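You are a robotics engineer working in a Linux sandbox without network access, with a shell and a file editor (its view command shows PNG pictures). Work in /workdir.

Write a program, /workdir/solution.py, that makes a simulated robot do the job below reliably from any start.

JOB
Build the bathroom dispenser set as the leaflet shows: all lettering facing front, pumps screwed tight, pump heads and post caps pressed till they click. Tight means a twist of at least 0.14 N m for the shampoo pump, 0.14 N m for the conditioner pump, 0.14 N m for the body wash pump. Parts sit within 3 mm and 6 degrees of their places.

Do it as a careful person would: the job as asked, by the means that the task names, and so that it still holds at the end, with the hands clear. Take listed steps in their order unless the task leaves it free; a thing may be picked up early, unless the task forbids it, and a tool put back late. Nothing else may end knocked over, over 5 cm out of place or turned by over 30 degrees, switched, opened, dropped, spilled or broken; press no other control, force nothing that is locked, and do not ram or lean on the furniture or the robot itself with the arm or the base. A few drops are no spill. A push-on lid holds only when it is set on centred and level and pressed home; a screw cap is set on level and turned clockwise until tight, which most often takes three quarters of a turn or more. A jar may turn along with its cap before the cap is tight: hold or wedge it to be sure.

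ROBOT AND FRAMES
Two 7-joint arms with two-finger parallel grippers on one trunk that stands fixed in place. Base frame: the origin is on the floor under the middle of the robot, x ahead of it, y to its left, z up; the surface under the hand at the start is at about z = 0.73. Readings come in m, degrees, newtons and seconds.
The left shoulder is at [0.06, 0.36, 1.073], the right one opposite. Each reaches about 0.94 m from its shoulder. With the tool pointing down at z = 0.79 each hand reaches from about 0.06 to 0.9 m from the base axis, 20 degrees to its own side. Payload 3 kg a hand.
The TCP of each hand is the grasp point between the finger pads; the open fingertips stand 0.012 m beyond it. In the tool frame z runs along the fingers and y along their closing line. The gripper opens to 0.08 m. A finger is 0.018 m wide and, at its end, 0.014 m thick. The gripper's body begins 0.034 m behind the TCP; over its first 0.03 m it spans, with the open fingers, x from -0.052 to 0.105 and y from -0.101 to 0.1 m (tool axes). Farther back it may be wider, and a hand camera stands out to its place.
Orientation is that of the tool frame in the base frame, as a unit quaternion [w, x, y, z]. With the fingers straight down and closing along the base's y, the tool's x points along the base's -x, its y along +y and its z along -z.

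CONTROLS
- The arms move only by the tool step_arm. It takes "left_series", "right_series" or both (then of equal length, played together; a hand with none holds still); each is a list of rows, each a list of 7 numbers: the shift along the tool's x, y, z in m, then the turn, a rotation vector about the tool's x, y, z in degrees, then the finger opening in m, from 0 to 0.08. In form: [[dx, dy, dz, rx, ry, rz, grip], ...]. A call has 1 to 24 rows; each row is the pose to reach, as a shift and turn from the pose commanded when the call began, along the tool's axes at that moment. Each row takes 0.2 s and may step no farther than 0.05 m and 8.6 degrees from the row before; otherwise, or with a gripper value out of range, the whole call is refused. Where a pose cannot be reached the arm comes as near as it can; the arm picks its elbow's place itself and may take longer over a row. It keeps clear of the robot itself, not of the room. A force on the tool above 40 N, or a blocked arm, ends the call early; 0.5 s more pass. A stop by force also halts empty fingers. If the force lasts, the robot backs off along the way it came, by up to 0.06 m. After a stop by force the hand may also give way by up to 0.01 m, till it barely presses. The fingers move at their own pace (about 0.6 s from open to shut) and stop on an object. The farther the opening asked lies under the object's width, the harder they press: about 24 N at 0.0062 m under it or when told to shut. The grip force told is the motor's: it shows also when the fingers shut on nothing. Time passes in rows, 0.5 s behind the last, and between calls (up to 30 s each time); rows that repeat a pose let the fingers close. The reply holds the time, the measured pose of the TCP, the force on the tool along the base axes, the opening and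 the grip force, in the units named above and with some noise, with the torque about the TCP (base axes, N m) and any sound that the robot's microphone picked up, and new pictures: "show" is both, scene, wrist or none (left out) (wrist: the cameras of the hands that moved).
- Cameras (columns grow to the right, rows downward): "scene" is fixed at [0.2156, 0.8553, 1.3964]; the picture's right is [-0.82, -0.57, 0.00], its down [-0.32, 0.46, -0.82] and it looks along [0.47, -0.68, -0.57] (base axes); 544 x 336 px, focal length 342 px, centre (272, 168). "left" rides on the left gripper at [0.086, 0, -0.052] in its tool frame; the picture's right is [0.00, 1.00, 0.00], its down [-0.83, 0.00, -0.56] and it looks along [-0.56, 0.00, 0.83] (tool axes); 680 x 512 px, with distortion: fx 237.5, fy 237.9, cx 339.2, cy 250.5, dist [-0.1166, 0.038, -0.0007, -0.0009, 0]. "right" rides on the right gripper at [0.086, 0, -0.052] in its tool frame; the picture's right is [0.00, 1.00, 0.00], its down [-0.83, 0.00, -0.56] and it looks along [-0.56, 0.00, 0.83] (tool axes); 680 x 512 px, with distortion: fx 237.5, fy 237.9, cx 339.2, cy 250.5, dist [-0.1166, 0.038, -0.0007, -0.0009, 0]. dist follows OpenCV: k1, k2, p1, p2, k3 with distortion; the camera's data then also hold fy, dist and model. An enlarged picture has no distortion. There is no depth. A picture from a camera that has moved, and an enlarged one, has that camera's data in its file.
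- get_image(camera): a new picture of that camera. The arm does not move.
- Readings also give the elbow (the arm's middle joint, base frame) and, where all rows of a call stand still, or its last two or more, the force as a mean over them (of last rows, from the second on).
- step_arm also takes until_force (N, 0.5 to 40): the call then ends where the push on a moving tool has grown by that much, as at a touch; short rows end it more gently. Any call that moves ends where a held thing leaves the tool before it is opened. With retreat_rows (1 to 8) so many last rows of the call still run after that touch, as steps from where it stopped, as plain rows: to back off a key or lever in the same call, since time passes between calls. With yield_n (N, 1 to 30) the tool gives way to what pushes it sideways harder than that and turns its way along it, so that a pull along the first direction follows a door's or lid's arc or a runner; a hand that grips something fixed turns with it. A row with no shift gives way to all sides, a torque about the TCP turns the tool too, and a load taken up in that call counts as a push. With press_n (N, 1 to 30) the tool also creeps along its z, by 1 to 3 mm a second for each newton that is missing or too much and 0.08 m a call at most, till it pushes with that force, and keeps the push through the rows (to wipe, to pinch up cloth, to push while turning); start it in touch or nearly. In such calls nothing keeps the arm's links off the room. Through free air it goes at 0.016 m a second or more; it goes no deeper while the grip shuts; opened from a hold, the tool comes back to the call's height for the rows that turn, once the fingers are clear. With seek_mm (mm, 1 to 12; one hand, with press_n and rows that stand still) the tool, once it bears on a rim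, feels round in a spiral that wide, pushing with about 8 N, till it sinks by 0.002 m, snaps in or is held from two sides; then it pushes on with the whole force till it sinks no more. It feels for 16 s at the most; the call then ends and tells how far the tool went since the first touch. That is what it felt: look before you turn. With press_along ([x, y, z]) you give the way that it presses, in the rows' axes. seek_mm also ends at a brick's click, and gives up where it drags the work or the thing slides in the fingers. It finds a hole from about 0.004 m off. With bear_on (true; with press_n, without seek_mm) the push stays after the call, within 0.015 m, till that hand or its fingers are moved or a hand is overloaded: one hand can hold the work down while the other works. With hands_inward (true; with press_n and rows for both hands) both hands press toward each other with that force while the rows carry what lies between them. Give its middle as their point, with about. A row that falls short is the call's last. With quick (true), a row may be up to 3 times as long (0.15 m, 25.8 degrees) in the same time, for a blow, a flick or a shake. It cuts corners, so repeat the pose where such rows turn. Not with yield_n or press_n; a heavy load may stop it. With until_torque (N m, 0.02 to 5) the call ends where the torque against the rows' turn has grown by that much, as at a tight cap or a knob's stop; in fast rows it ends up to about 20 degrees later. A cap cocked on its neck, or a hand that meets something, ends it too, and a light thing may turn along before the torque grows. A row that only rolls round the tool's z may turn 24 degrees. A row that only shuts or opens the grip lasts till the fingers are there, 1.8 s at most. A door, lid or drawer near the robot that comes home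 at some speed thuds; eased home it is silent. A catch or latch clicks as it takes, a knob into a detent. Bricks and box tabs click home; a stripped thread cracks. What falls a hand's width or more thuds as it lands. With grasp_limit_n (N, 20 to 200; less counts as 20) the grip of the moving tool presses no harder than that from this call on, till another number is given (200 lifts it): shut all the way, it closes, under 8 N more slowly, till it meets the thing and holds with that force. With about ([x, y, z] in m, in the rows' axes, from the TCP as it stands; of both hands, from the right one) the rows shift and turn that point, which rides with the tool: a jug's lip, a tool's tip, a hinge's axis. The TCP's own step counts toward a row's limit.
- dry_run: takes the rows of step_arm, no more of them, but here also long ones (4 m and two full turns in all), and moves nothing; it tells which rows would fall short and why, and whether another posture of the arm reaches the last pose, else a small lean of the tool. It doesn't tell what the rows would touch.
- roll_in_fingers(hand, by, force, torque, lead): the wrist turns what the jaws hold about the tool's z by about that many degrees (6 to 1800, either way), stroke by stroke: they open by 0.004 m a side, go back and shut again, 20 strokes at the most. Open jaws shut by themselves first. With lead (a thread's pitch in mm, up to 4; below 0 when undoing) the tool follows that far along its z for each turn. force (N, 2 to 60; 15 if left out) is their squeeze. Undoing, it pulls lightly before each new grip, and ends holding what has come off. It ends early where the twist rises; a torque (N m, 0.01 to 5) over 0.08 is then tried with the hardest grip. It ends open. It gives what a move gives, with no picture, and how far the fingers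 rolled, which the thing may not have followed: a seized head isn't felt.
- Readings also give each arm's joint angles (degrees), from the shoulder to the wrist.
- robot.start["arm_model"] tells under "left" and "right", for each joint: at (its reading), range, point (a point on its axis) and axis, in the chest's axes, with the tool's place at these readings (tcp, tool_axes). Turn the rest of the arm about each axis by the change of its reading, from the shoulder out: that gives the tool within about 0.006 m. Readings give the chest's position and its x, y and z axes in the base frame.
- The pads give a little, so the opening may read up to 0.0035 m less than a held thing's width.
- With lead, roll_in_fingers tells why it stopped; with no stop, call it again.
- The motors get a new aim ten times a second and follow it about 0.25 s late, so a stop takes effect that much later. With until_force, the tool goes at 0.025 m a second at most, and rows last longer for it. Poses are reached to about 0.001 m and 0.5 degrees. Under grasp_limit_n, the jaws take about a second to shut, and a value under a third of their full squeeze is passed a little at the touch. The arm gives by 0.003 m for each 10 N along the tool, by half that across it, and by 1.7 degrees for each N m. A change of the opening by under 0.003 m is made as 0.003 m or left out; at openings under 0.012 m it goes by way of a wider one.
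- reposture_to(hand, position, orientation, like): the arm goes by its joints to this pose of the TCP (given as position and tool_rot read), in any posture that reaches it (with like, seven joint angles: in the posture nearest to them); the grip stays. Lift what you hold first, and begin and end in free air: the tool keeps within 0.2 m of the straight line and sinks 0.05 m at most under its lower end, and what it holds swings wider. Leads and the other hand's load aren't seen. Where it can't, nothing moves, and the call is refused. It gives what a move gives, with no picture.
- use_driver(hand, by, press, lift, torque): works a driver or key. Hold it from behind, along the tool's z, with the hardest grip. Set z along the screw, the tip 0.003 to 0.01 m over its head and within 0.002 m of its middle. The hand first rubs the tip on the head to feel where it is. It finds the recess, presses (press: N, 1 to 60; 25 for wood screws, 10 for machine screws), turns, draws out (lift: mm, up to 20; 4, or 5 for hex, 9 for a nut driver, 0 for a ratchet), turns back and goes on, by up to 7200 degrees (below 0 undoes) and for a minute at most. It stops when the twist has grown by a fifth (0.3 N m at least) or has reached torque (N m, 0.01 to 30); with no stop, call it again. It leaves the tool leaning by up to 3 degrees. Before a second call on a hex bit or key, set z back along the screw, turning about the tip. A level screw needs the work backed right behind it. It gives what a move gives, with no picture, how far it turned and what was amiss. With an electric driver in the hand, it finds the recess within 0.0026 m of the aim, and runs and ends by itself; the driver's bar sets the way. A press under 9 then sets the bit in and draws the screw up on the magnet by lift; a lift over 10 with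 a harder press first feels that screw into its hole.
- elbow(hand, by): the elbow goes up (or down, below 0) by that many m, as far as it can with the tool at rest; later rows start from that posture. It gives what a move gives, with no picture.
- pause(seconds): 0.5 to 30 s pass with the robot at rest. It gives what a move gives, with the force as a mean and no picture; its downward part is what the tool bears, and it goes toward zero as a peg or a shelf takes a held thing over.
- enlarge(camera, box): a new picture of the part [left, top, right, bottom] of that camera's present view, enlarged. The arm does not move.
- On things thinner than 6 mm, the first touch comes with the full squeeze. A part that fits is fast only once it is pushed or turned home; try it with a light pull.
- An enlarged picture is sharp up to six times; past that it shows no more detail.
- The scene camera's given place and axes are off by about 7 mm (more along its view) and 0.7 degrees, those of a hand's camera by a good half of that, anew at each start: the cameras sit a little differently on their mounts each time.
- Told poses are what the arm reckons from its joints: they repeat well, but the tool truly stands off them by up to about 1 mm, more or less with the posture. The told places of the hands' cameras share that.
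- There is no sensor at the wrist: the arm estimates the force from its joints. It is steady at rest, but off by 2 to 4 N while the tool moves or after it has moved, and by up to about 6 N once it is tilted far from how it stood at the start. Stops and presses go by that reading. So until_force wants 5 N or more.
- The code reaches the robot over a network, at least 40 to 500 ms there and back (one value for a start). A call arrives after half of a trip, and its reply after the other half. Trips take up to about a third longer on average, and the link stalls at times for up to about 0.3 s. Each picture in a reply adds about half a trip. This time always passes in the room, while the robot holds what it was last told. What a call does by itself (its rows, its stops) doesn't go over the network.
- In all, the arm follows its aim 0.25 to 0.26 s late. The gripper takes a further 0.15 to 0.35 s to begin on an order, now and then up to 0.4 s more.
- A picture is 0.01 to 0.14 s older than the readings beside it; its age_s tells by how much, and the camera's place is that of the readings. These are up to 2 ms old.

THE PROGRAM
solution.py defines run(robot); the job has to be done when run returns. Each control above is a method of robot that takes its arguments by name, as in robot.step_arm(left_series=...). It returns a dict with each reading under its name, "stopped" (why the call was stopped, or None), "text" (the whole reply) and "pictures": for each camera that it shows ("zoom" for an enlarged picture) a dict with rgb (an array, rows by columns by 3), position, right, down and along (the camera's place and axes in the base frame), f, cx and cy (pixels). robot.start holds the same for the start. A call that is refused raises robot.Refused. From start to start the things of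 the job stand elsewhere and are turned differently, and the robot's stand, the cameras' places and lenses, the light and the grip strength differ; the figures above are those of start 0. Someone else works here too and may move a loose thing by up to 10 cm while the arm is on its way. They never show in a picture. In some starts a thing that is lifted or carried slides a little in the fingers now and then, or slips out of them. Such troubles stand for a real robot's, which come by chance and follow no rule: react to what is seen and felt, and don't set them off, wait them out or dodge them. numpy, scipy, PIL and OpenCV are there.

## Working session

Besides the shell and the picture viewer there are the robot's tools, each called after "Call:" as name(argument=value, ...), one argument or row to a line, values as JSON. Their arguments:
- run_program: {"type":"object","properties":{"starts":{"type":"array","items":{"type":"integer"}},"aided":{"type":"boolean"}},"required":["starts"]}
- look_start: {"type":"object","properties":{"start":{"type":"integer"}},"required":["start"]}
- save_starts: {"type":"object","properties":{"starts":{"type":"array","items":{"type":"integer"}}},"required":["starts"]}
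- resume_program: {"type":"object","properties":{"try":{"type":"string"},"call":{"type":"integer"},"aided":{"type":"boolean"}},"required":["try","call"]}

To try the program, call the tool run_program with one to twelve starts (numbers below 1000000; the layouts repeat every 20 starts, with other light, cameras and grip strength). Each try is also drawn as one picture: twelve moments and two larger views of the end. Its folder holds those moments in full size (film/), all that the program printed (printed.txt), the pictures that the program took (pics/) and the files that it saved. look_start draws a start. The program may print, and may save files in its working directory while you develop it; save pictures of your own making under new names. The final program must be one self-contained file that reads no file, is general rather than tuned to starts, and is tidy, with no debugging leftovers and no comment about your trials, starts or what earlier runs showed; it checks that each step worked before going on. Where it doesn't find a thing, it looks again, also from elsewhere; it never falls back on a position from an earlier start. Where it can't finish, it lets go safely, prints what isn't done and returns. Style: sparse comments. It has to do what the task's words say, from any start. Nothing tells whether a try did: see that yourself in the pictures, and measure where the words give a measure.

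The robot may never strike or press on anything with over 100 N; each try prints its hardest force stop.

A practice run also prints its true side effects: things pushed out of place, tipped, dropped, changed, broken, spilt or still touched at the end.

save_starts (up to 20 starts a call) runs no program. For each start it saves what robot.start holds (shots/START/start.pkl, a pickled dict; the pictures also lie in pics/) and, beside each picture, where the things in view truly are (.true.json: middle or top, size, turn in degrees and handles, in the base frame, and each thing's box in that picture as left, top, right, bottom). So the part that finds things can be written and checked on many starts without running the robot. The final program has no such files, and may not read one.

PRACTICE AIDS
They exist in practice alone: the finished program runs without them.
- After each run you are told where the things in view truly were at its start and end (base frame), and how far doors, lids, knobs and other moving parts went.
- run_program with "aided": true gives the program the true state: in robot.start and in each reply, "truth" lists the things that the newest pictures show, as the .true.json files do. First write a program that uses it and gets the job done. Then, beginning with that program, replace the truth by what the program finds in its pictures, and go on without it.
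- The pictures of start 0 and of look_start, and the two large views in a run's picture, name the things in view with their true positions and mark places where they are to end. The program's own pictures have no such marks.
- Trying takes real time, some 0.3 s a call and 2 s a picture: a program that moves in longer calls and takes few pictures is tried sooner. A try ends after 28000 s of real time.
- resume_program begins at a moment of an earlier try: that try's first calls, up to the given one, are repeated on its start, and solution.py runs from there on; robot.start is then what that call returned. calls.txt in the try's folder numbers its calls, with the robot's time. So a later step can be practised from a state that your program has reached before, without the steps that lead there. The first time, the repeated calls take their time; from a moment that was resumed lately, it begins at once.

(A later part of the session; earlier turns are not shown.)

```bash
cd /workdir/dev; cat p3_arm.py p5_bench.py
```

```text
# ---------------------------------------------------------------- the arms

HOVER = 55 * MM


def finger_edges(opening):
    """Edges of the two fingers as the hand camera sees them, in the tool frame."""
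    shape = Shape(0.7)
    for a, b in (((7.40, 2.5, 10.67), (7.40, 7.0, 10.67)), ((-9.00, 1.5, -5.40), (-9.00, 6.0, -5.40)),
                 ((9.12, 9.36, -4.8), (8.89, 9.45, 7.7)), ((7.0, 7.92, -6.25), (-7.0, 7.93, -6.24)),
                 ((8.93, 14.38, -3.8), (8.73, 14.42, 7.2)), ((9.09, 16.34, -7.34), (9.89, 21.63, -16.41)),
                 ((-9.16, 8.99, -7.58), (-9.83, 14.08, -16.54))):
        for side in (-1, 1):
            shape.line(*[(x, side * (opening * 500 + y), z) for x, y, z in (a, b)], EX, EX)
    return shape


@functools.lru_cache(maxsize=None)
def hand_screen(opening):
    """The parts of the hand that hide things from its own camera."""
    shape, half = Shape(100).box(0, 0, -100, -33, 46, 206), opening * 500
    for side in (-1, 1):
        shape.box(0, side * (half + 7.5), -7, 12.5, 20, 16).box(0, side * (half + 15), -20, -6, 22, 18)
        shape.box(0, side * (half + 21), -35, -19, 23, 16)
    return shape


def skin(x0, x1, y0, y1, z0, z1, step, radius=0.0):
    """Balls on the faces of a box (mm in, m out)."""
    axes = [np.linspace(a, b, int(np.ceil(abs(b - a) / step)) + 1) for a, b in ((x0, x1), (y0, y1), (z0, z1))]
    grid = np.stack(np.meshgrid(*axes, radius, indexing='ij'), -1)[:, :, :, 0]
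    shell = np.ones(grid.shape[:3], bool)
    shell[1:-1, 1:-1, 1:-1] = False
    return grid[shell] * MM


@functools.lru_cache(maxsize=None)
def hand_skin(opening):
    """Balls on the hand's surface, in the tool frame."""
    half = opening * 500
    parts = [skin(-21, 21, -101, 101, -100, -35.5, 8, 3), skin(-28, 28, -100, 100, -140, -100, 14, 5),
             skin(-51, -28, -16, 16, -85, -47, 8, 3), skin(71, 104, -15, 15, -67, -35, 7, 3),
             skin(22, 70, -6, 6, -100, -55, 12, 3)]
    turn = np.linspace(0, 2 * np.pi, 24, endpoint=False)
    for z, radius in ((-100, 42), (-115, 42), (-130, 42), (-150, 44), (-180, 50), (-220, 55), (-270, 55)):
        parts.append(np.array([(radius * np.cos(a), radius * np.sin(a), z, 8) for a in turn]) * MM)
    for side in (-1, 1):
        for y0, y1, z0, z1 in ((0, 14.5, -6, 11.5), (8, 22, -18, -12), (14, 28, -34, -26)):
            parts.append(skin(-9, 9, side * (half + y0), side * (half + y1), z0, z1, 5))
    return np.concatenate(parts)


def loaded_hand(opening, shape, held):
    edges = shape.table[::2]
    return np.concatenate([hand_skin(round(opening, 3)), np.c_[apply(held, edges[:, :3]), edges[:, 12]]])


def closing_yaw(T):
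    return np.degrees(np.arctan2(-T[0, 1], T[1, 1]))


class Arm:
    """One arm. aim is the pose last commanded, pose the one last measured."""

    def __init__(self, robot, side):
        self.robot, self.side, self.sign = robot, side, 1 if side == 'left' else -1
        start, self.sounds = robot.start, ''
        self.note(start)
        self.aim, self.samples = self.pose, 3
        self.opening, self.load, self.held, self.fingers = round(self.width, 3), None, None, None
        self.home = mm(480, self.sign * 450, 1090) @ DOWN
        self.shoulder = np.array(start['chest position']) + start['arm_model'][side]['point'][0]
        pic = start['pictures'][side]
        self.lens = Lens(inv(self.pose) @ frame(pic['position'], camera_axes(pic)))
        self.matrix = np.array([[pic['f'], 0, pic['cx']], [0, pic.get('fy', pic['f']), pic['cy']], [0, 0, 1]])
        self.dist = np.array(pic.get('dist', np.zeros(5)), float)
        self.size = np.array(pic['rgb'].shape[1::-1])

    def note(self, reply):
        def read(name):
            return np.array(reply[f'{self.side}_{name}'], float)

        self.pose = frame(read('position'), Rotation.from_quat(np.roll(read('tool_rot'), -1)).as_matrix())
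        self.force, self.torque, self.joints = read('wrist_force'), read('torque'), read('joint angles')
        self.width, self.squeeze = float(read('gripper_width')), float(read('gripper_force'))
        self.sounds += reply.get('heard', '')
        return reply

    def resync(self):
        self.aim, self.samples = self.pose, 0

    # ---- reach

    def bearing(self, T):
        d = T[:3, 3] - 0.2 * T[:3, 2] - self.shoulder
        return np.degrees(np.arctan2(d[1], d[0]))

    def roll(self, T):
        """How far the last joint stands from the middle of its range at this pose."""
        return wrap(closing_yaw(T) - self.bearing(T) + 45 * self.sign)

    def stretch(self, T):
        """Distance from the shoulder to the wrist."""
        d = T[:3, 3] - 0.207 * T[:3, 2] - self.shoulder
        along = d @ T[:3, 2]
        return np.hypot(along, np.linalg.norm(d - along * T[:3, 2]) - 0.088)

    def slack(self, T):
        """Room left before a limit of the arm; below zero the pose is out of reach."""
        stretch = self.stretch(T)
        return min((0.708 - stretch) / 0.04, (stretch - 0.2) / 0.05, (156 - abs(self.roll(T))) / 20)

    def within_reach(self, T):
        """T, shifted toward the shoulder or away from it as far as needed."""
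        inward = unit((self.shoulder - T[:3, 3]) * (1, 1, 0))
        for _ in range(30):
            stretch = self.stretch(T)
            if 0.25 < stretch < 0.7:
                break
            T = frame((0.01 if stretch > 0.5 else -0.01) * inward) @ T
        return T

    def hover(self, T):
        """Where the hand stands before it goes to T, and after it leaves."""
        return self.within_reach(T @ frame(-HOVER * EZ))

    def balls(self):
        return loaded_hand(self.width, self.load.shape, self.held) if self.load else hand_skin(round(self.width, 3))

    # ---- motion

    def line(self, start, goal, step=0.045, eased=True):
        """Poses from start to goal, turning the way that the last joint allows."""
        yaws = [self.roll(T) + self.bearing(T) - 45 * self.sign for T in (start, goal)]
        leans = [rot(-EZ * np.radians(yaw)) @ T[:3, :3] for yaw, T in zip(yaws, (start, goal))]
        swing = rotvec(leans[0].T @ leans[1])
        shift = goal[:3, 3] - start[:3, 3]
        size = max(np.linalg.norm(shift) / step, (abs(yaws[1] - yaws[0]) + np.degrees(np.linalg.norm(swing))) / 8.2)
        eased = eased and size > 0.6
        count = max(1, int(np.ceil(size * (1.5 if eased else 1))))
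        s = np.arange(1, count + 1) / count
        return [frame(start[:3, 3] + k * shift,
                      rot(EZ * np.radians(yaws[0] + k * (yaws[1] - yaws[0]))) @ leans[0] @ rot(k * swing))
                for k in (s * s * (3 - 2 * s) if eased else s)]

    def rows(self, poses):
        back = inv(self.aim)
        return [[round(float(v), 5) for v in (*D[:3, 3], *np.degrees(rotvec(D[:3, :3])), self.opening)]
                for D in (back @ T for T in poses)]

    def play(self, poses, **options):
        """Runs through the poses. Returns why it stopped, or None."""
        for first in range(0, len(poses), 21):
            chunk, width = poses[first:first + 21], self.width
            stopped = self.note(self.robot.step_arm(**{self.side + '_series': self.rows(chunk)}, **options))['stopped']
            self.aim = chunk[-1]
            if stopped:
                self.resync()
            if self.load and (self.width < width - 6 * MM or self.squeeze < 4):
                part, self.load = self.load, None
                raise Trouble(f'the {part.name} slipped out of the fingers')
            if stopped:
                return stopped
        return None

    def path(self, goals, step, eased=True):
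        poses = [self.aim]
        for goal in goals:
            if max(np.array(apart(poses[-1], goal)) / (1e-4, 0.02)) > 1:
                poses += self.line(poses[-1], goal, step, eased)
        return poses[1:] + [poses[-1]] * 3

    def go(self, *goals, step=0.045):
        """Moves through free air by straight lines and comes to rest."""
        stopped = self.play(self.path(goals, step))
        if stopped:
            raise Trouble(f'the {self.side} arm was stopped: {stopped}')
        off, turn = apart(self.pose, self.aim)
        if off > 0.008 or turn > 2.5:
            self.resync()
            raise Trouble(f'the {self.side} arm fell short by {off / MM:.0f} mm and {turn:.0f} degrees')
        if abs(self.force[2]) < 8:
            self.samples = min(self.samples + 1, 6)
            D = inv(self.aim) @ self.pose
            self.aim = nudged(self.aim, np.concatenate([D[:3, 3], rotvec(D[:3, :3])]) / self.samples)

    def feel(self, *goals, step=0.005, force=8):
        """Moves slowly. Returns whether a touch has stopped it."""
        stopped = self.play(self.path(goals, step, eased=False), until_force=force)
        note('felt', None, None, f'{apart(self.pose, goals[-1])[0] / MM:.1f} left', np.round(self.force, 1))
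        return bool(stopped)

    def grip(self, opening, **options):
        self.opening = float(np.clip(opening, 0, 0.08))
        self.play([self.aim] * 4, **options)

    def rest(self, seconds=0.5):
        self.note(self.robot.pause(seconds=seconds))

    def unwind(self):
        """Brings the arm back to its usual posture if the shoulder has swung round."""
        if max(abs(self.joints[0]), abs(self.joints[2])) > 95 or abs(self.joints[4]) > 70:
            like = [-self.sign * self.bearing(self.aim), 5, 0, 125, 0, 55, self.sign * self.roll(self.aim) - 45]
            x, y, z, w = Rotation.from_matrix(self.aim[:3, :3]).as_quat()
            try:
                self.note(self.robot.reposture_to(hand=self.side, position=self.aim[:3, 3].tolist(),
                                                  orientation=[float(v) for v in (w, x, y, z)],
                                                  like=[float(v) for v in like]))
            except self.robot.Refused:
                return
            self.samples = 2

    # ---- seeing

    def look(self, points=None, box=None):
        """An enlarged picture of the box, or of the part of the view that holds the points."""
        if box is None:
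            Q = apply(inv(nudged(self.pose @ self.lens.mount, self.lens.error)), points)
            Q = np.c_[np.clip(Q[:, :2] / np.maximum(Q[:, 2:], 0.01), -1.7, 1.7), np.ones(len(Q))]
            uv = cv2.projectPoints(Q, ZERO, ZERO, self.matrix, self.dist)[0].reshape(-1, 2)
            low, high = np.clip(uv.min(0), 0, self.size), np.clip(uv.max(0), 0, self.size)
            half = self.size / 2 * np.clip(((high - low + 8) / self.size).max(), 1 / 6, 1)
            middle = np.clip((low + high) / 2, half, self.size - half)
            box = [*(middle - half), *(middle + half)]
        reply = self.robot.enlarge(camera=self.side, box=[int(round(v)) for v in box])
        return View(reply['pictures']['zoom'], self.lens, self.pose[:3, 3], self.width)

    def sight_fingers(self):
        """Ties the camera's place to the fingers that it sees."""
        view = self.look(box=[170, 290, 510, 440])
        shape, view.opening = finger_edges(view.opening), None
        T = search(shape, [view.tool @ mm(z=z) for z in np.arange(-15, 15.1, 1.5)], [view], 14, 0.8)[0][1]
        T, _ = fit(shape, T, [view], (1, 1, 1, 0, 0, 0), (1, 0.7, 0.5, 0.4))
        self.lens.error[:3] -= view.told[:3, :3].T @ (T[:3, 3] - view.tool[:3, 3])
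        self.fingers = Sight(shape, view.tool, [view], (3e-4, 3e-4, 0, 0, 0, 0))

    def facing(self, point, distance, yaw, pitch=0.0, off=15.0):
        """Tool pose that has the point at this distance from the camera, off degrees above its axis."""
        T = mm(yaw=yaw, pitch=pitch) @ DOWN
        camera = T @ self.lens.mount
        ray = camera[:3, :3] @ (0, -np.sin(np.radians(off)), np.cos(np.radians(off)))
        return frame(point - distance * ray - camera[:3, 3]) @ T

    def eye(self, T):
        return (T @ self.lens.mount)[:3, 3]

    def would_see(self, T, point):
        x, y, z = apply(inv(T @ self.lens.mount), point)
        return abs(x) < 0.9 * z and -0.8 * z < y < 0.2 * z


# ---------------------------------------------------------------- the bench: what is where, and how to get there

CLOSE = (2, 1.5, 1, 0.7, 0.5)


class Bench:
    ROOM = 20 * MM

    def __init__(self, robot):
        self.robot, self.level = robot, 0.73
        self.arms = [Arm(robot, 'right'), Arm(robot, 'left')]
        self.stand = Stand('stand', DARK)
        names, xs = ('shampoo', 'conditioner', 'body wash'), (-PITCH, 0, PITCH)
        self.bottles = [Bottle(f'{n} bottle', c, mm(x, POCKET_Y, SEAT))
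                        for n, c, x in zip(names, (BROWN, GREEN, LIGHT), xs)]
        self.bar = Bar('lock bar', LIGHT, mm(0, POCKET_Y, POST_TOP))
        self.caps = [Cap(f'{n} post cap', DARK, mm(x, POCKET_Y, CAP_SEAT))
                     for n, x in (('left', -POST_X), ('right', POST_X))]
        self.pumps = [Pump(f'{n} pump', c, mm(x, POCKET_Y, PUMP_SEAT), host)
                      for n, c, x, host in zip(names, (GOLD, DARK, SILVER), xs, self.bottles)]
        self.heads = [Head(f'{n} pump head', c, mm(x, POCKET_Y, HEAD_SEAT), host)
                      for n, c, x, host in zip(names, (GOLD, DARK, SILVER), xs, self.pumps)]
        self.plates = [Plate(f'{n} name plate', c, mm(x, SLOT_Y, SEAT))
                       for n, c, x in zip(names, (BROWN, GREEN, LIGHT), xs)]
        self.plates[1].drop = 5.0
        self.pump_rack, self.plate_rack = PumpRack('pump rack', WOOD), PlateRack('plate rack', WOOD)
        self.bar_rest = BarRest('rest', WOOD)
        self.parts = [*self.bottles, self.bar, *self.caps, *self.pumps, *self.heads, *self.plates[::2], self.plates[1]]
        self.things = [self.pump_rack, self.stand, *self.bottles, self.plate_rack, self.bar, *self.heads, *self.caps,
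                       *self.pumps, *self.plates, self.bar_rest]
        self.table = self.table_size = self.leaflet = None
        self.fixtures, self.views = [], []

    # ---- room

    def solids(self, *but):
        held = [arm.load for arm in self.arms]
        return self.fixtures + [t.solid() for t in self.things if t.pose is not None and t not in (*but, *held)]

    def gaps(self, balls, T, solids, most=ROOM):
        return np.array([shape.gap(balls, inv(O) @ T, most) for shape, O in solids])

    def move_stand(self, T):
        """Notes a new pose of the stand and of what is on it."""
        for part in self.parts:
            if part.placed:
                part.pose = T @ inv(self.stand.pose) @ part.pose
        self.stand.pose = T

    def ceiling(self):
        """A height over all loose things, wherever they may have been moved."""
        return max([self.level + 0.14] + [apply(T, shape.corners())[:, 2].max() for shape, T in self.solids()[len(self.fixtures):]]) + 0.012

    def route(self, arm, start, goal, balls, solids, floor):
        """The lowest way from start to goal that keeps clear and crosses above floor, as poses to pass, or None.
        The last three are its way down from that height."""
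        ends = [(0.7 * self.gaps(balls, T, solids, 0.03) - 1.5 * MM, T[:2, 3]) for T in (start, goal)]
        widening = 0.15 * (np.arange(len(solids)) > 0)

        def clear(T):
            needs = [gaps + widening * np.linalg.norm(T[:2, 3] - place) for gaps, place in ends]
            return (self.gaps(balls, T, solids) >= np.minimum(np.minimum(*needs), 0.75 * self.ROOM)).all()

        def above_floor(T):
            return raised(T, max(0, floor - apply(T, balls[:, :3])[:, 2].min()))

        for lift, out in itertools.product(np.arange(0, 0.3, 0.02), (0, 0.08)):
            a, d = start @ frame(-EZ * out), goal @ frame(-EZ * out)
            b, c = (raised(T, max(above_floor(a)[2, 3], above_floor(d)[2, 3]) + lift - T[2, 3]) for T in (a, d))
            pivots = (c[:3, 3], b[:3, 3], (b + c)[:3, 3] / 2 - 0.05 * EX) if apart(b, c)[1] > 20 else ()
            for turn in [[]] + [[frame(p, b[:3, :3]), frame(p, c[:3, :3])] for p in pivots]:
                vias = [arm.within_reach(T) for T in (a, b, *turn, c, above_floor(d), d)] + [goal]
                path = [T for p, q in zip([start] + vias, vias) for T in arm.line(p, q, 0.02, eased=False)]
                if all(arm.slack(T) > 0 for T in turn) and all(clear(T) for T in path[::-4] + path):
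                    return vias
        return None

    def move(self, arm, goal, low=False):
        """Goes to goal over the top of all loose things, and feels its way down among them."""
        vias = self.route(arm, arm.aim, goal, arm.balls(), self.solids(), 0.0 if low else self.ceiling())
        if vias is None:
            raise Trouble(f'no clear way for the {arm.side} arm')
        if vias[-3][2, 3] - goal[2, 3] < 0.01:
            return arm.go(*vias)
        arm.go(*vias[:-2])
        if arm.feel(*vias[-2:], step=0.012, force=10):
            raise Trouble(f'the {arm.side} hand met something on its way down')

    def travel(self, arm, goal):
        for other in self.arms:
            if other is not arm and apart(other.aim, other.home)[0] > 0.01:
                self.move(other, other.home)
        self.move(arm, goal)

    def viewpoints(self, arm, point, distance, off):
        """Free poses from which the hand's camera sees the point."""
        solids = self.solids()
        poses = [arm.within_reach(arm.facing(point, distance, yaw, 0, off)) for yaw in range(0, 360, 15)]
        return [T for T in poses if arm.slack(T) > 0 and arm.would_see(T, point)
                and self.gaps(arm.balls(), T, solids).min() > 0.75 * self.ROOM]

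    # ---- surveying

    def survey(self):
        """Pictures of the table from each free hand."""
        free = [arm for arm in self.arms if not arm.load]
        stops = [(500, 420), (720, 420), (720, 140), (500, 140)] + [(500, -100), (650, -100)] * (len(free) == 1)
        self.views = []
        for arm in free:
            arm.opening = 0.08
            for x, y in stops:
                self.travel(arm, mm(x, arm.sign * y, 1090) @ DOWN)
                arm.unwind()
                self.views.append(arm.look(box=[120, 0, 560, 330]))
            if arm.fingers is None:
                arm.lens.table = table_tint(self.views[-4:], self.level)
                arm.sight_fingers()

    def find_stand(self):
        """Finds the stand, with what is on it, in the survey pictures near where it was."""
        whole, T = Shape(3).include(STAND, ZERO), self.stand.pose
        for part in self.parts:
            if part.placed:
                whole.include(part.shape, part.goal[:3, 3])
        views = nearest(self.views, T[:3, 3], 4)
        for span, turn, step in ((8, 4, 2), (115, 60, 4)):
            guesses = search(whole, [T @ mm(yaw=a) for a in range(-turn, turn + 1, step)], views, span, step, keep=3)
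            found, share = max((fit(whole, G, views, reach=(4, 3, 2, 1.5)) for _, G in guesses), key=lambda pair: pair[1])
            note('found', self.stand, found, share)
            if share > 0.5:
                return self.move_stand(found)
        raise Trouble('the stand was not found')

    def take_stock(self, things):
        """Finds these things in the survey pictures."""
        plan = Plan(self.views, self.level)
        if self.table is None:
            self.table, self.table_size = plan.find_table()
        plan.open = plan.inside(self.table, *(self.table_size - 6))
        if self.leaflet is None:
            self.leaflet = plan.find_leaflet()
        if self.leaflet is not None:
            plan.open &= ~plan.inside(self.leaflet @ mm(0, 150), 432, 308)
        self.furnish()
        for solid in self.solids(*things)[1:]:
            plan.explain(*solid)
        for thing in things:
            if thing.patch:
                thing.pose = plan.find(thing)
                if thing.pose is None:
                    raise Trouble(f'the {thing.name} was not found')
                self.fill(plan, thing)
                plan.explain(*thing.solid())
        for thing in things:
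            if thing.face:
                thing.fronts = list(range(0, 360, thing.outline))
                for view in self.views:
                    self.read_faces(thing, view)

    def furnish(self):
        """The table's top, which runs on into its neighbours, the wall behind it and the leaflet."""
        length, width = self.table_size
        self.table[2, 3] = self.level
        self.fixtures = [(Shape(1000).box(0, 0, -40, 0, length, 3 * width), self.table),
                         (Shape(1000).box(length / 2 + 50, 0, 0, 900, 100, 3 * width), self.table)]
        if self.leaflet is not None:
            self.fixtures.append((LEAFLET, self.leaflet @ LEAFLET_LEAN))

    def fill(self, plan, thing):
        """Notes what comes with a thing: the bar's rest, a rack's parts told apart by their tints."""
        if thing is self.bar:
            self.bar_rest.pose = thing.pose @ mm(z=-thing.rest)
        elif thing in (self.pump_rack, self.plate_rack):
            found = plan.find_in(thing)
            pumps = thing is self.pump_rack
            first = found.pop(np.argmax([t[0] - t[1] if pumps else t[0] for _, t in found]))
            found.sort(key=lambda pair: pair[1][2 if pumps else 0])
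            for part, (T, _) in zip(self.pumps if pumps else self.plates, [first] + found):
                part.pose = T
                plan.explain(*part.solid())

    def calibrate(self, arm):
        """Works out how the hand's camera sits, from its fingers and three sides of the stand."""
        middle = apply(self.stand.pose, 0.03 * EZ)
        poses = self.viewpoints(arm, middle, 0.27, 15)
        views = []
        for roll in (-45, 45, 120):
            self.travel(arm, min(poses, key=lambda T: abs(arm.roll(T) - arm.sign * roll)))
            arm.unwind()
            views.append(arm.look(apply(self.stand.pose, STAND.corners(0.005))))
        T = search(STAND, [self.stand.pose @ mm(yaw=a + d) for a in (0, 180) for d in (-2, 0, 2)], views, 8, 2)[0][1]
        sight = Sight(STAND, T, views, (1, 1, 0.003, 0, 0, 1))
        refine([arm.fingers, sight], (4, 4, 3, 3, 2, 2, 1.5, 1, 0.7), arm.lens)
        sight.views = views + [v for v in self.views if v.lens is arm.lens]
        refine([arm.fingers, sight], (2, 1.5, 1.2, 0.8, 0.6, 0.5), arm.lens)
        note(f'calibrated {arm.side}', self.stand, sight.pose, sight.share, np.round(arm.lens.error * 1000, 1))
        if sight.share < 0.4:
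            raise Trouble('the stand does not look as expected')
        self.stand.pose, self.level = sight.pose, sight.pose[2, 3]

    # ---- looking closely

    def sight(self, arm, thing, spread, span, turn=0, view=None):
        """The thing's pose in a close picture, and the share of its outline that shows there."""
        T = arm.pose @ arm.held if thing is arm.load else thing.pose
        view = view or arm.look(apply(T, thing.shape.corners((span + 2) * MM)))
        others = self.solids(thing)[1:]
        if arm.load and thing is not arm.load:
            others.append((arm.load.shape, arm.pose @ arm.held))
        if span:
            yaws = np.arange(-turn, turn + 1, 3) if thing.outline else [0]
            T = search(thing.shape, [T @ mm(yaw=a) for a in yaws], [view], span, 1, others)[0][1]
        T, share = fit(thing.shape, T, [view], np.array(spread) * (1, 1, 1, 1, 1, bool(thing.outline)), CLOSE, others)
        note('sight', thing, T, share)
        return T, share

    def locate(self, arm, thing):
        """Looks whether the thing is where it was, and notes its exact pose. Returns the picture."""
        view = arm.look(apply(thing.pose, thing.shape.corners(0.01)))
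        T, share = self.sight(arm, thing, (1, 1, 4e-4, 0, 0, 1), 8, 9, view)
        if share < 0.45:
            raise Trouble(f'the {thing.name} is not where it was')
        thing.pose = T
        return view

    def read_faces(self, thing, view):
        """Rules out blank faces as the thing's front; once one is left, turns the pose to it."""
        others = self.solids(thing)[1:]
        for yaw in list(thing.fronts):
            T = thing.pose @ mm(yaw=yaw)
            quality = faces(view.eye(), thing.face, T, others) * view.scale(T[:3, 3])
            if len(thing.fronts) > 1 and quality > 330 and view.shows(face_points(thing.face, T).reshape(-1, 3)).all():
                contrast = lettering(view, thing.face, T)
                note('face', thing, T, contrast, quality)
                if contrast > 0.035:
                    thing.fronts = [yaw]
                elif contrast < 0.018:
                    thing.fronts.remove(yaw)
        if len(thing.fronts) == 1:
            thing.pose, thing.fronts = thing.pose @ mm(yaw=thing.fronts[0]), [0]

    def find_front(self, thing):
        """Looks round the thing till its lettered face is known."""
        been = []
        while len(thing.fronts) > 1:
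            middle, others = apply(thing.pose, EZ * MM * np.mean(thing.face[2:])), self.solids(thing)[1:]

            def worth(option):
                arm, T = option
                seen = [faces(arm.eye(T), thing.face, thing.pose @ mm(yaw=yaw), others) for yaw in thing.fronts]
                return np.minimum(seen, 0.35).sum() - abs(arm.roll(T)) / 1e4 - apart(arm.aim, T)[0] / 20

            options = [(arm, T) for arm in self.arms for distance in (0.2, 0.28)
                       for T in self.viewpoints(arm, middle, distance, -10) if all(apart(T, B)[1] > 20 for B in been)]
            if not options or len(been) > 4:
                raise Trouble(f'the lettering of the {thing.name} was not seen')
            arm, T = max(options, key=worth)
            been.append(T)
            arm.opening = 0.08
            self.travel(arm, T)
            self.read_faces(thing, self.locate(arm, thing))
```

```bash
cd /workdir/dev; cat p0_head.py p1_fit.py p2_parts.py
```

```text
"""Builds the bathroom dispenser set in the order of its leaflet."""
import collections
import functools
import itertools

import cv2
import numpy as np
from scipy import ndimage
from scipy.spatial.transform import Rotation

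MM = 0.001
EX, EY, EZ = np.eye(3)
ZERO = np.zeros(3)
CUBE = np.array(list(itertools.product((-1, 1), repeat=3)))


class Trouble(Exception):
    """A step did not work; it may be tried again."""


# ---------------------------------------------------------------- frames

def rot(vec):
    return Rotation.from_rotvec(vec).as_matrix()


def rotvec(R):
    return Rotation.from_matrix(R).as_rotvec()


def frame(p=ZERO, R=None):
    T = np.eye(4)
    T[:3, 3] = p
    if R is not None:
        T[:3, :3] = R
    return T


def mm(x=0.0, y=0.0, z=0.0, yaw=0.0, pitch=0.0):
    """Frame from millimetres and degrees."""
    return frame(np.array([x, y, z]) * MM, rot(EZ * np.radians(yaw)) @ rot(EY * np.radians(pitch)))


def inv(T):
    return frame(-T[:3, :3].T @ T[:3, 3], T[:3, :3].T)


def apply(T, P):
    return np.asarray(P) @ T[:3, :3].T + T[:3, 3]


def nudged(T, d):
    """T shifted by d[:3] and turned by d[3:] in its own axes."""
    return T @ frame(d[:3], rot(d[3:6]))


def raised(T, dz):
    return frame(EZ * dz) @ T


def yaw_of(T):
    return np.degrees(np.arctan2(T[1, 0], T[0, 0]))


def tilt_of(T):
    return np.degrees(np.arccos(np.clip(T[2, 2], -1, 1)))


def wrap(a, period=360.0):
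    return (a + period / 2) % period - period / 2


def unit(v):
    return v / (np.linalg.norm(v, axis=-1, keepdims=True) + 1e-12)


def apart(A, B):
    """Distance (m) and angle (degrees) between two frames."""
    return np.linalg.norm(A[:3, 3] - B[:3, 3]), np.degrees(np.linalg.norm(rotvec(A[:3, :3].T @ B[:3, :3])))


DOWN = frame(R=np.diag([-1.0, 1.0, -1.0]))


# ---------------------------------------------------------------- shapes and their fit to pictures

class Shape:
    """Edges and solids of a part; built in millimetres, kept in metres."""

    def __init__(self, step=3.0):
        self.step = step
        self.rows, self.boxes, self.tubes = [], [], []

    def table(self):
        return np.array(self.rows)

    def hulls(self):
        """The corners of each solid."""
        turn = np.linspace(0, 2 * np.pi, 12, endpoint=False)
        rims = [[(x + r * np.cos(a), y + r * np.sin(a), z) for a in turn for z in (z0, z1)]
                for x, y, z0, z1, r in self.tubes]
        return [c + h * CUBE for c, h in self.boxes] + [np.array(rim) for rim in rims]

    def bounds(self):
        P = np.concatenate(self.hulls)
        return (P.max(0) + P.min(0)) / 2, (P.max(0) - P.min(0)) / 2

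    def corners(self, margin=0.0):
        return self.bounds[0] + (self.bounds[1] + margin) * CUBE

    def _add(self, P, T, n1, n2, r, weight):
        for row in zip(P, *(np.broadcast_to(v, P.shape) for v in (T, n1, n2))):
            self.rows.append(np.concatenate([row[0] * MM, *row[1:], [r * MM, weight]]))
        return self

    def line(self, a, b, n1=EZ, n2=EZ, r=0.0, weight=1.0):
        a, b = np.array(a, float), np.array(b, float)
        n = max(2, int(round(np.linalg.norm(b - a) / self.step)))
        s = (np.arange(n)[:, None] + 0.8) / (n + 0.6)
        return self._add(a + s * (b - a), unit(b - a), n1, n2, r, weight)

    def ring(self, x, y, z, radius, up=1, out=0, r=0.0, weight=1.0):
        a = np.linspace(0, 2 * np.pi, max(24, int(6.3 * radius / self.step)), endpoint=False)
        e = np.stack([np.cos(a), np.sin(a), 0 * a], 1)
        P = np.array([x, y, z - up * r]) + e * (radius - r)
        return self._add(P, np.cross(EZ, e), EZ * up, e if out else EZ * up, r, weight)

    def window(self, x, y, z, w, d):
        c = [(x - w / 2, y - d / 2, z), (x + w / 2, y - d / 2, z), (x + w / 2, y + d / 2, z), (x - w / 2, y + d / 2, z)]
        for i in range(4):
            self.line(c[i - 1], c[i])
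        return self

    def box(self, x, y, z0, z1, w, d, r=0.0, foot=0.0, weight=1.0):
        c, h = np.array([x, y, (z0 + z1) / 2]), np.array([w, d, z1 - z0]) / 2
        self.boxes.append((c * MM, (h - 0.3 * r - 0.1) * MM))
        for k, si, sj in itertools.product(range(3), (-1, 1), (-1, 1)):
            n1, n2 = np.eye(3)[k - 1] * si, np.eye(3)[k - 2] * sj
            share = weight * (foot if min(n1[2], n2[2]) < 0 else 1.0)
            if share:
                mid, half = c + (n1 + n2) * (h - r), np.eye(3)[k] * (h - r)
                self.line(mid - half, mid + half, n1, n2, r, share)
        return self

    def tube(self, x, y, z0, z1, radius, r=0.0, top=1.0, foot=0.0, weight=1.0):
        self.tubes.append(np.array([x, y, z0 + 0.3 * r + 0.1, z1 - 0.3 * r - 0.1, radius - 0.3 * r - 0.15]) * MM)
        self.line((x, y, z0 + r), (x, y, z1 - r), ZERO, ZERO, radius, weight)
        for z, up, share in ((z1, 1, top), (z0, -1, foot)):
            if share:
                self.ring(x, y, z, radius, up, 1, r, share * weight)
        return self

    def include(self, other, p):
        """Takes in another shape, shifted by p (m)."""
        self.rows += [np.concatenate([row[:3] + p, row[3:]]) for row in other.rows[::max(1, round(self.step / other.step))]]
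        self.boxes += [(c + p, h) for c, h in other.boxes]
        self.tubes += [tube + (p[0], p[1], p[2], p[2], 0) for tube in other.tubes]
        return self

    def hides(self, P, eye):
        """Which points lie behind a solid as seen from eye (own frame)."""
        D = eye - P
        D = np.where(np.abs(D) < 1e-9, 1e-9, D)
        hit = np.zeros(len(P), bool)
        for c, h in self.boxes:
            a, b = (c - h - P) / D, (c + h - P) / D
            hit |= np.maximum(np.minimum(a, b).max(1), 0) < np.minimum(np.maximum(a, b).min(1), 1)
        for x, y, z0, z1, radius in self.tubes:
            Q = P[:, :2] - (x, y)
            dd, qd = (D[:, :2] ** 2).sum(1), (Q * D[:, :2]).sum(1)
            root = np.sqrt(np.maximum(qd ** 2 - dd * ((Q ** 2).sum(1) - radius ** 2), 0))
            a, b = (z0 - P[:, 2]) / D[:, 2], (z1 - P[:, 2]) / D[:, 2]
            near = np.maximum(np.maximum((-qd - root) / dd, np.minimum(a, b)), 0)
            hit |= near < np.minimum(np.minimum((-qd + root) / dd, np.maximum(a, b)), 1)
        return hit

    def distance(self, P):
        """Signed distance of the points (own frame) to the nearest solid."""
        spans = [np.abs(P - c) - h for c, h in self.boxes]
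        for x, y, z0, z1, radius in self.tubes:
            spans.append(np.stack([np.hypot(P[:, 0] - x, P[:, 1] - y) - radius,
                                   np.abs(P[:, 2] - (z0 + z1) / 2) - (z1 - z0) / 2], 1))
        return np.min([np.linalg.norm(np.maximum(s, 0), axis=1) + np.minimum(s.max(1), 0) for s in spans], 0)

    def gap(self, balls, T, most):
        """Least distance to the balls (rows of x, y, z, radius), which T puts into the own frame."""
        P = apply(T, balls[:, :3])
        near = (np.abs(P - self.bounds[0]) - self.bounds[1]).max(1) - balls[:, 3] < most
        return min(most, (self.distance(P[near]) - balls[near, 3]).min()) if near.any() else most

    def outline(self, eye):
        """Points, tangents and weights of the edges that show from eye (own frame)."""
        E = self.table
        P, T, n1, n2, r, w = E[:, :3], E[:, 3:6], E[:, 6:9], E[:, 9:12], E[:, 12:13], E[:, 13]
        ray = unit(eye - P)
        side = unit(np.cross(T, ray))
        steep = np.abs((T * ray).sum(1)) < 0.97
        sharp = (r[:, 0] == 0) & (np.maximum((n1 * ray).sum(1), (n2 * ray).sum(1)) > 0.05)
        keep = [(P, sharp)]
        for s in (side, -side):
            keep.append((P + r * s, (r[:, 0] > 0) & (np.minimum((s * n1).sum(1), (s * n2).sum(1)) > -1e-6)))
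        index = np.concatenate([np.nonzero(k & steep)[0] for _, k in keep])
        Q = np.concatenate([q[k & steep] for q, k in keep])
        seen = ~self.hides(Q, eye)
        return Q[seen], T[index][seen], w[index][seen]


class Lens:
    """A hand camera's told mount, and what the true one differs by."""
    SPREAD = np.array([3e-3] * 3 + [6e-3] * 3)

    def __init__(self, mount):
        self.mount, self.error, self.table = mount, np.zeros(6), np.zeros(3)


def camera_axes(pic):
    u, _, vt = np.linalg.svd(np.array([pic['right'], pic['down'], pic['along']], float).T)
    return u @ vt


class View:
    """An undistorted picture, taken by a hand whose TCP stood at tcp."""

    def __init__(self, pic, lens, tcp, opening):
        self.rgb, self.lens, self.opening = pic['rgb'], lens, opening
        self.f, self.centre = float(pic['f']), np.array([pic['cx'], pic['cy']], float)
        self.tool = frame(tcp, camera_axes(pic) @ lens.mount[:3, :3].T)
        self.told = self.tool @ lens.mount
        self.size = np.array(self.rgb.shape[1::-1])
        self._blurs = {}

    def tone(self, blur=0.8):
        if blur not in self._blurs:
            self._blurs[blur] = cv2.GaussianBlur(self.rgb.astype(np.float32), (0, 0), blur)
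        return self._blurs[blur]

    def pose(self, error=None):
        return nudged(self.told, self.lens.error if error is None else error)

    def eye(self):
        return self.pose()[:3, 3]

    def project(self, P, error=None):
        Q = apply(inv(self.pose(error)), P)
        return self.centre + self.f * Q[..., :2] / np.maximum(Q[..., 2:], 1e-3)

    def scale(self, P):
        """Pixels to the metre at P."""
        return self.f / max(apply(inv(self.pose()), P)[2], 0.02)

    def shows(self, P, margin=3, hand=True):
        uv = self.project(P)
        ok = ((uv > margin) & (uv < self.size - 1 - margin)).all(-1)
        if hand and self.opening is not None:
            back = inv(self.tool)
            ok &= ~hand_screen(round(self.opening, 3)).hides(apply(back, P), apply(back, self.eye()))
        return ok

    def edges(self, shape, T, others=()):
        """The shape's visible edge points: own frame, pixels, pixel normals, weights."""
        eye = self.eye()
        Q, D, w = shape.outline(apply(inv(T), eye))
        P = apply(T, Q)
        ok = self.shows(P)
        for other, O in others:
            ok &= ~other.hides(apply(inv(O), P), apply(inv(O), eye))
        uv = self.project(P[ok])
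        along = unit(self.project(apply(T, Q[ok] + 1e-4 * D[ok])) - uv)
        return Q[ok], uv, along[:, ::-1] * (1, -1), w[ok]


def sample(img, uv):
    flat = np.asarray(uv, np.float32).reshape(-1, 2)
    padded = np.resize(flat, (len(flat) // 1024 + 1, 1024, 2))
    out = cv2.remap(img, padded, None, cv2.INTER_LINEAR, borderMode=cv2.BORDER_REPLICATE)
    return out.reshape((-1,) + img.shape[2:])[:len(flat)].reshape(np.shape(uv)[:-1] + img.shape[2:])


def find_edges(view, uv, normal, reach):
    """Offsets (px) of the likeliest edges along the normals, and the trust in each."""
    n = int(np.ceil(reach)) + 1
    across = uv[:, None] + np.arange(-n - 1, n + 2)[None, :, None] * normal[:, None]
    along = (normal[:, ::-1] * (1, -1))[:, None]
    strip = sum(sample(view.tone(), across + k * along) for k in (-1.5, 0, 1.5)) / 3
    g = np.sqrt((((strip[:, 2:] - strip[:, :-2]) / 2) ** 2).mean(-1))
    d = np.arange(-n + 1, n)
    mid = g[:, 1:-1]
    strength = ((mid >= g[:, :-2]) & (mid > g[:, 2:])) * mid / (strip[:, 2:-2].mean(-1) + 14)
    merit = strength / (strength + 0.06) * np.exp(-0.5 * (d / (0.7 * reach)) ** 2)
    k, i = merit.argmax(1), np.arange(len(uv))
    a, b, c = g[i, k], g[i, k + 1], g[i, k + 2]
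    offset = d[k] + np.clip(0.5 * (c - a) / np.maximum(2 * b - a - c, 1e-6), -0.5, 0.5)
    return offset, strength[i, k] ** 2 / (strength[i, k] ** 2 + 0.03 ** 2)


class Sight:
    """A shape at a pose in some views. spread tells how far each of its six degrees of
    freedom may give (m, rad); others are the (shape, pose) pairs that may hide it."""

    def __init__(self, shape, pose, views, spread, others=(), weight=1.0):
        self.shape, self.pose, self.views, self.others, self.weight = shape, pose, views, others, weight
        self.spread = np.array(spread, float)
        self.share = 0.0


def refine(sights, reach=(3, 2, 1.2, 0.8, 0.6), lens=None):
    """Moves the sights (and the lens, if given) onto the edges within reach (mm) of them.
    Leaves in each sight the share of its outline that was found."""
    spread = np.concatenate([s.spread for s in sights] + [Lens.SPREAD if lens else np.zeros(6)])
    active = np.nonzero(spread)[0]
    x = np.concatenate([np.zeros(6 * len(sights)), lens.error if lens else np.zeros(6)])
    starts = [s.pose for s in sights]
    for span in reach:
        found, totals = [], np.full(len(sights), 8.0)
        for k, sight in enumerate(sights):
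            for view in sight.views:
                Q, uv, normal, w = view.edges(sight.shape, sight.pose, sight.others)
                if len(Q):
                    px = max(1.5, span * MM * view.scale(apply(sight.pose, Q.mean(0))))
                    offset, trust = find_edges(view, uv, normal, px)
                    found.append((k, view, Q, uv + offset[:, None] * normal, normal, w * trust, px))
                    totals[k] += w.sum()
        if not found:
            return

        def misses(x):
            poses = [nudged(T, x[6 * k:6 * k + 6]) for k, T in enumerate(starts)]
            return np.concatenate([((v.project(apply(poses[k], Q), x[-6:] if lens else None) - goal) * n).sum(1)
                                   for k, v, Q, goal, n, _, _ in found])

        owner = np.concatenate([np.full(len(f[2]), f[0]) for f in found])
        trust = np.concatenate([f[5] for f in found])
        width = np.concatenate([np.full(len(f[2]), 0.4 * f[6]) for f in found])
        weight = trust * np.array([s.weight for s in sights])[owner] / (3 * width) ** 2
        e = misses(x)
        J = np.stack([(misses(x + 1e-6 * np.eye(len(x))[i]) - e) / 1e-6 for i in active], 1)
        step = np.zeros(len(active))
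        for _ in range(6):
            W = weight / (1 + ((e + J @ step) / width) ** 2) ** 2
            H = J.T @ (J * W[:, None]) + np.diag(spread[active] ** -2)
            step = -np.linalg.solve(H, J.T @ (W * e) + x[active] / spread[active] ** 2)
        x[active] += step
        near = trust * (np.abs(e + J @ step) < 2 * width)
        for k, sight in enumerate(sights):
            sight.pose = nudged(starts[k], x[6 * k:6 * k + 6])
            sight.share = near[owner == k].sum() / totals[k]
        if lens:
            lens.error = x[-6:].copy()


def fit(shape, pose, views, spread=(1, 1, 0, 0, 0, 1), reach=(3, 2, 1.2, 0.8, 0.6), others=()):
    sight = Sight(shape, pose, views, spread, others)
    refine([sight], reach)
    return sight.pose, sight.share


def search(shape, poses, views, span, step, others=(), keep=1):
    """Best poses among those given, each shifted level by up to span (mm). Returns (score, pose) pairs."""
    ticks = np.arange(-int(span / step), int(span / step) + 1) * step * MM
    shifts = np.array([(x, y, 0) for x in ticks for y in ticks])
    slopes = []
    for view in views:
        blur = round(max(0.8, 0.45 * step * MM * view.scale(poses[0][:3, 3])), 1)
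        tone = np.log(view.tone(blur) + 14)
        gx, gy = (cv2.Sobel(tone, -1, *k, ksize=1) * (blur + 0.6) / 2.8 for k in ((1, 0), (0, 1)))
        tensor = np.stack([(gx * gx).mean(2), 2 * (gx * gy).mean(2), (gy * gy).mean(2)], -1)
        slopes.append(tensor / (tensor[..., :1] + tensor[..., 2:] + 0.03 ** 2))
    ranked = []
    for T in poses:
        score, total = np.zeros(len(shifts)), 1e-9
        for view, slope in zip(views, slopes):
            Q, _, n, w = view.edges(shape, T, others)
            some = slice(None, None, len(Q) // 200 + 1)
            Q, n, w = Q[some], n[some], w[some]
            if len(Q):
                uv = view.project(apply(T, Q)[None] + shifts[:, None])
                cos2 = np.stack([n[:, 0] ** 2 - n[:, 1] ** 2, 2 * n[:, 0] * n[:, 1], n[:, 1] ** 2 - n[:, 0] ** 2], 1)
                score += np.einsum('spk,pk->s', sample(slope, uv), cos2 * w[:, None])
                total += w.sum()
        ranked.append((score.max() / total, frame(shifts[score.argmax()]) @ T))
    return sorted(ranked, key=lambda pair: -pair[0])[:keep]


# ---------------------------------------------------------------- the parts (mm, origin under the middle, front toward -y)

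PITCH, POCKET_Y, FLOOR, SLOT_Y, POST_X, POST_TOP, PIN_TOP = 62.0, 16.0, 10.0, -41.0, 106.0, 108.7, 128.0
SEAT, CAP_SEAT, PUMP_SEAT, HEAD_SEAT, LEAD = 12.0, 116.3, 121.0, 147.5, 3.0


def stand_shape():
    s = Shape(4).box(0, 0, 0, FLOOR, 240, 100, foot=0.3)
    s.box(0, 16.3, FLOOR, 34.6, 182.4, 57.6).box(0, SLOT_Y, FLOOR, 19.3, 180.2, 10.9)
    for x in (-PITCH, 0, PITCH):
        s.window(x, POCKET_Y, 34.6, 50.4, 50.4).window(x, SLOT_Y, 19.3, 51.9, 5.6)
    for x in (-POST_X, POST_X):
        s.tube(x, POCKET_Y, FLOOR, POST_TOP, 5.9).tube(x, POCKET_Y, POST_TOP, PIN_TOP - 0.6, 3.95, 1.3)
    return s


def bottle_shape(w=48, h=96.0, rv=5.5, rt=5.5, rb=5.5, neck=11.55, top=121.9, bore=8.35):
    s = Shape(2.5).box(0, 0, 0, h - 0.5, w - 1, w - 1, 6, weight=0).tube(0, 0, h + 4, top, neck).ring(0, 0, top, bore)
    for out, along in ((EX, EY), (EY, -EX), (-EX, -EY), (-EY, EX)):
        corner = (out + along) * (w / 2 - rv)
        s.line(corner + 5 * EZ, corner + (h - 6) * EZ, out, along, rv)
        for z, up, r, weight in ((h - rt, EZ, rt, 1.5), (rb, -EZ, rb, 0.6)):
            middle = out * (w / 2 - r) + z * EZ
            s.line(middle - 19 * along, middle + 19 * along, out, up, r, weight)
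    return s


def bar_shape(l=240, w=40, t=8, big=13.0, small=4.8):
    s = Shape(3).box(0, 0, 0, t, l, w, foot=0.5)
    for x, radius in ((-POST_X, small), (-PITCH, big), (0, big), (PITCH, big), (POST_X, small)):
        s.ring(x, 0, t, radius)
    return s


def cap_shape(r=9, h=15, top=19, r2=5):
    s = Shape(1).tube(0, 0, 0, h, r, foot=0.6)
    s.tubes.append(np.array([0, 0, h, top - 0.1, r2]) * MM)
    return s.ring(0, 0, top, r2)


def head_shape(r=12, z0=8.8, z1=20.4, f=2.8, skirt=8.8, l=35.8, w=8.1, s0=12.8, s1=18.1):
    s = Shape(1.2).tube(0, 0, z0, z1, r, f, foot=1).tube(0, 0, 0, z0, skirt, top=0, foot=0.5)
    return s.box(0, -(l + 8) / 2, s0, s1, w, l - 8, 1.0, foot=1)


def pump_shape(r=15.53, h=16, r0=15.86, stem=4.55, top=36.8, r1=3.5, c=1.5, tube=2.7):
    s = Shape(1.5).tube(0, 0, 0, h, r, 0.6).ring(0, 0, 0, r0, -1, 1, weight=0.6)
    s.tube(0, 0, h, top - c, stem, top=0).ring(0, 0, top, r1)
    return s.tube(0, 0, -84, 0, tube, top=0, weight=0.2)


def plate_shape(l=50, t=4, h=28):
    return Shape(1.2).box(0, 0, 0, h, l, t, foot=0.3)


def pump_rack_shape(l=190, w=44, z0=92, z1=100, bw=64, bh=10, wall=10):
    s = Shape(4).box(0, 0, z0, z1, l, w, foot=0.5).box(0, 0, 0, bh, l, bw, foot=0.3)
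    return s.box(-(l - wall) / 2, 0, bh, z0, wall, w).box((l - wall) / 2, 0, bh, z0, wall, w)


def plate_rack_shape(l=230, w=34, h=11, slot=5.2):
    s = Shape(4).box(0, 0, 0, h, l, w, foot=0.3)
    return s.line((-l / 2, slot / 2, h), (l / 2, slot / 2, h)).line((-l / 2, -slot / 2, h), (l / 2, -slot / 2, h))


def bar_rest_shape(x=74, t=10, w=50, h=12, spine=12, sh=5):
    return Shape(2).box(-x, 0, 0, h, t, w).box(x, 0, 0, h, t, w).box(0, 0, 0, sh, 2 * x, spine)


STAND, BOTTLE, BAR, CAP, HEAD = stand_shape(), bottle_shape(), bar_shape(), cap_shape(), head_shape()
PUMP, PLATE, PUMP_RACK, PLATE_RACK, BAR_REST = pump_shape(), plate_shape(), pump_rack_shape(), plate_rack_shape(), bar_rest_shape()
LEAFLET, LEAFLET_LEAN = Shape(100).box(0, 30, 0, 314, 421, 60), frame(R=rot(-EX * np.radians(29)))
```

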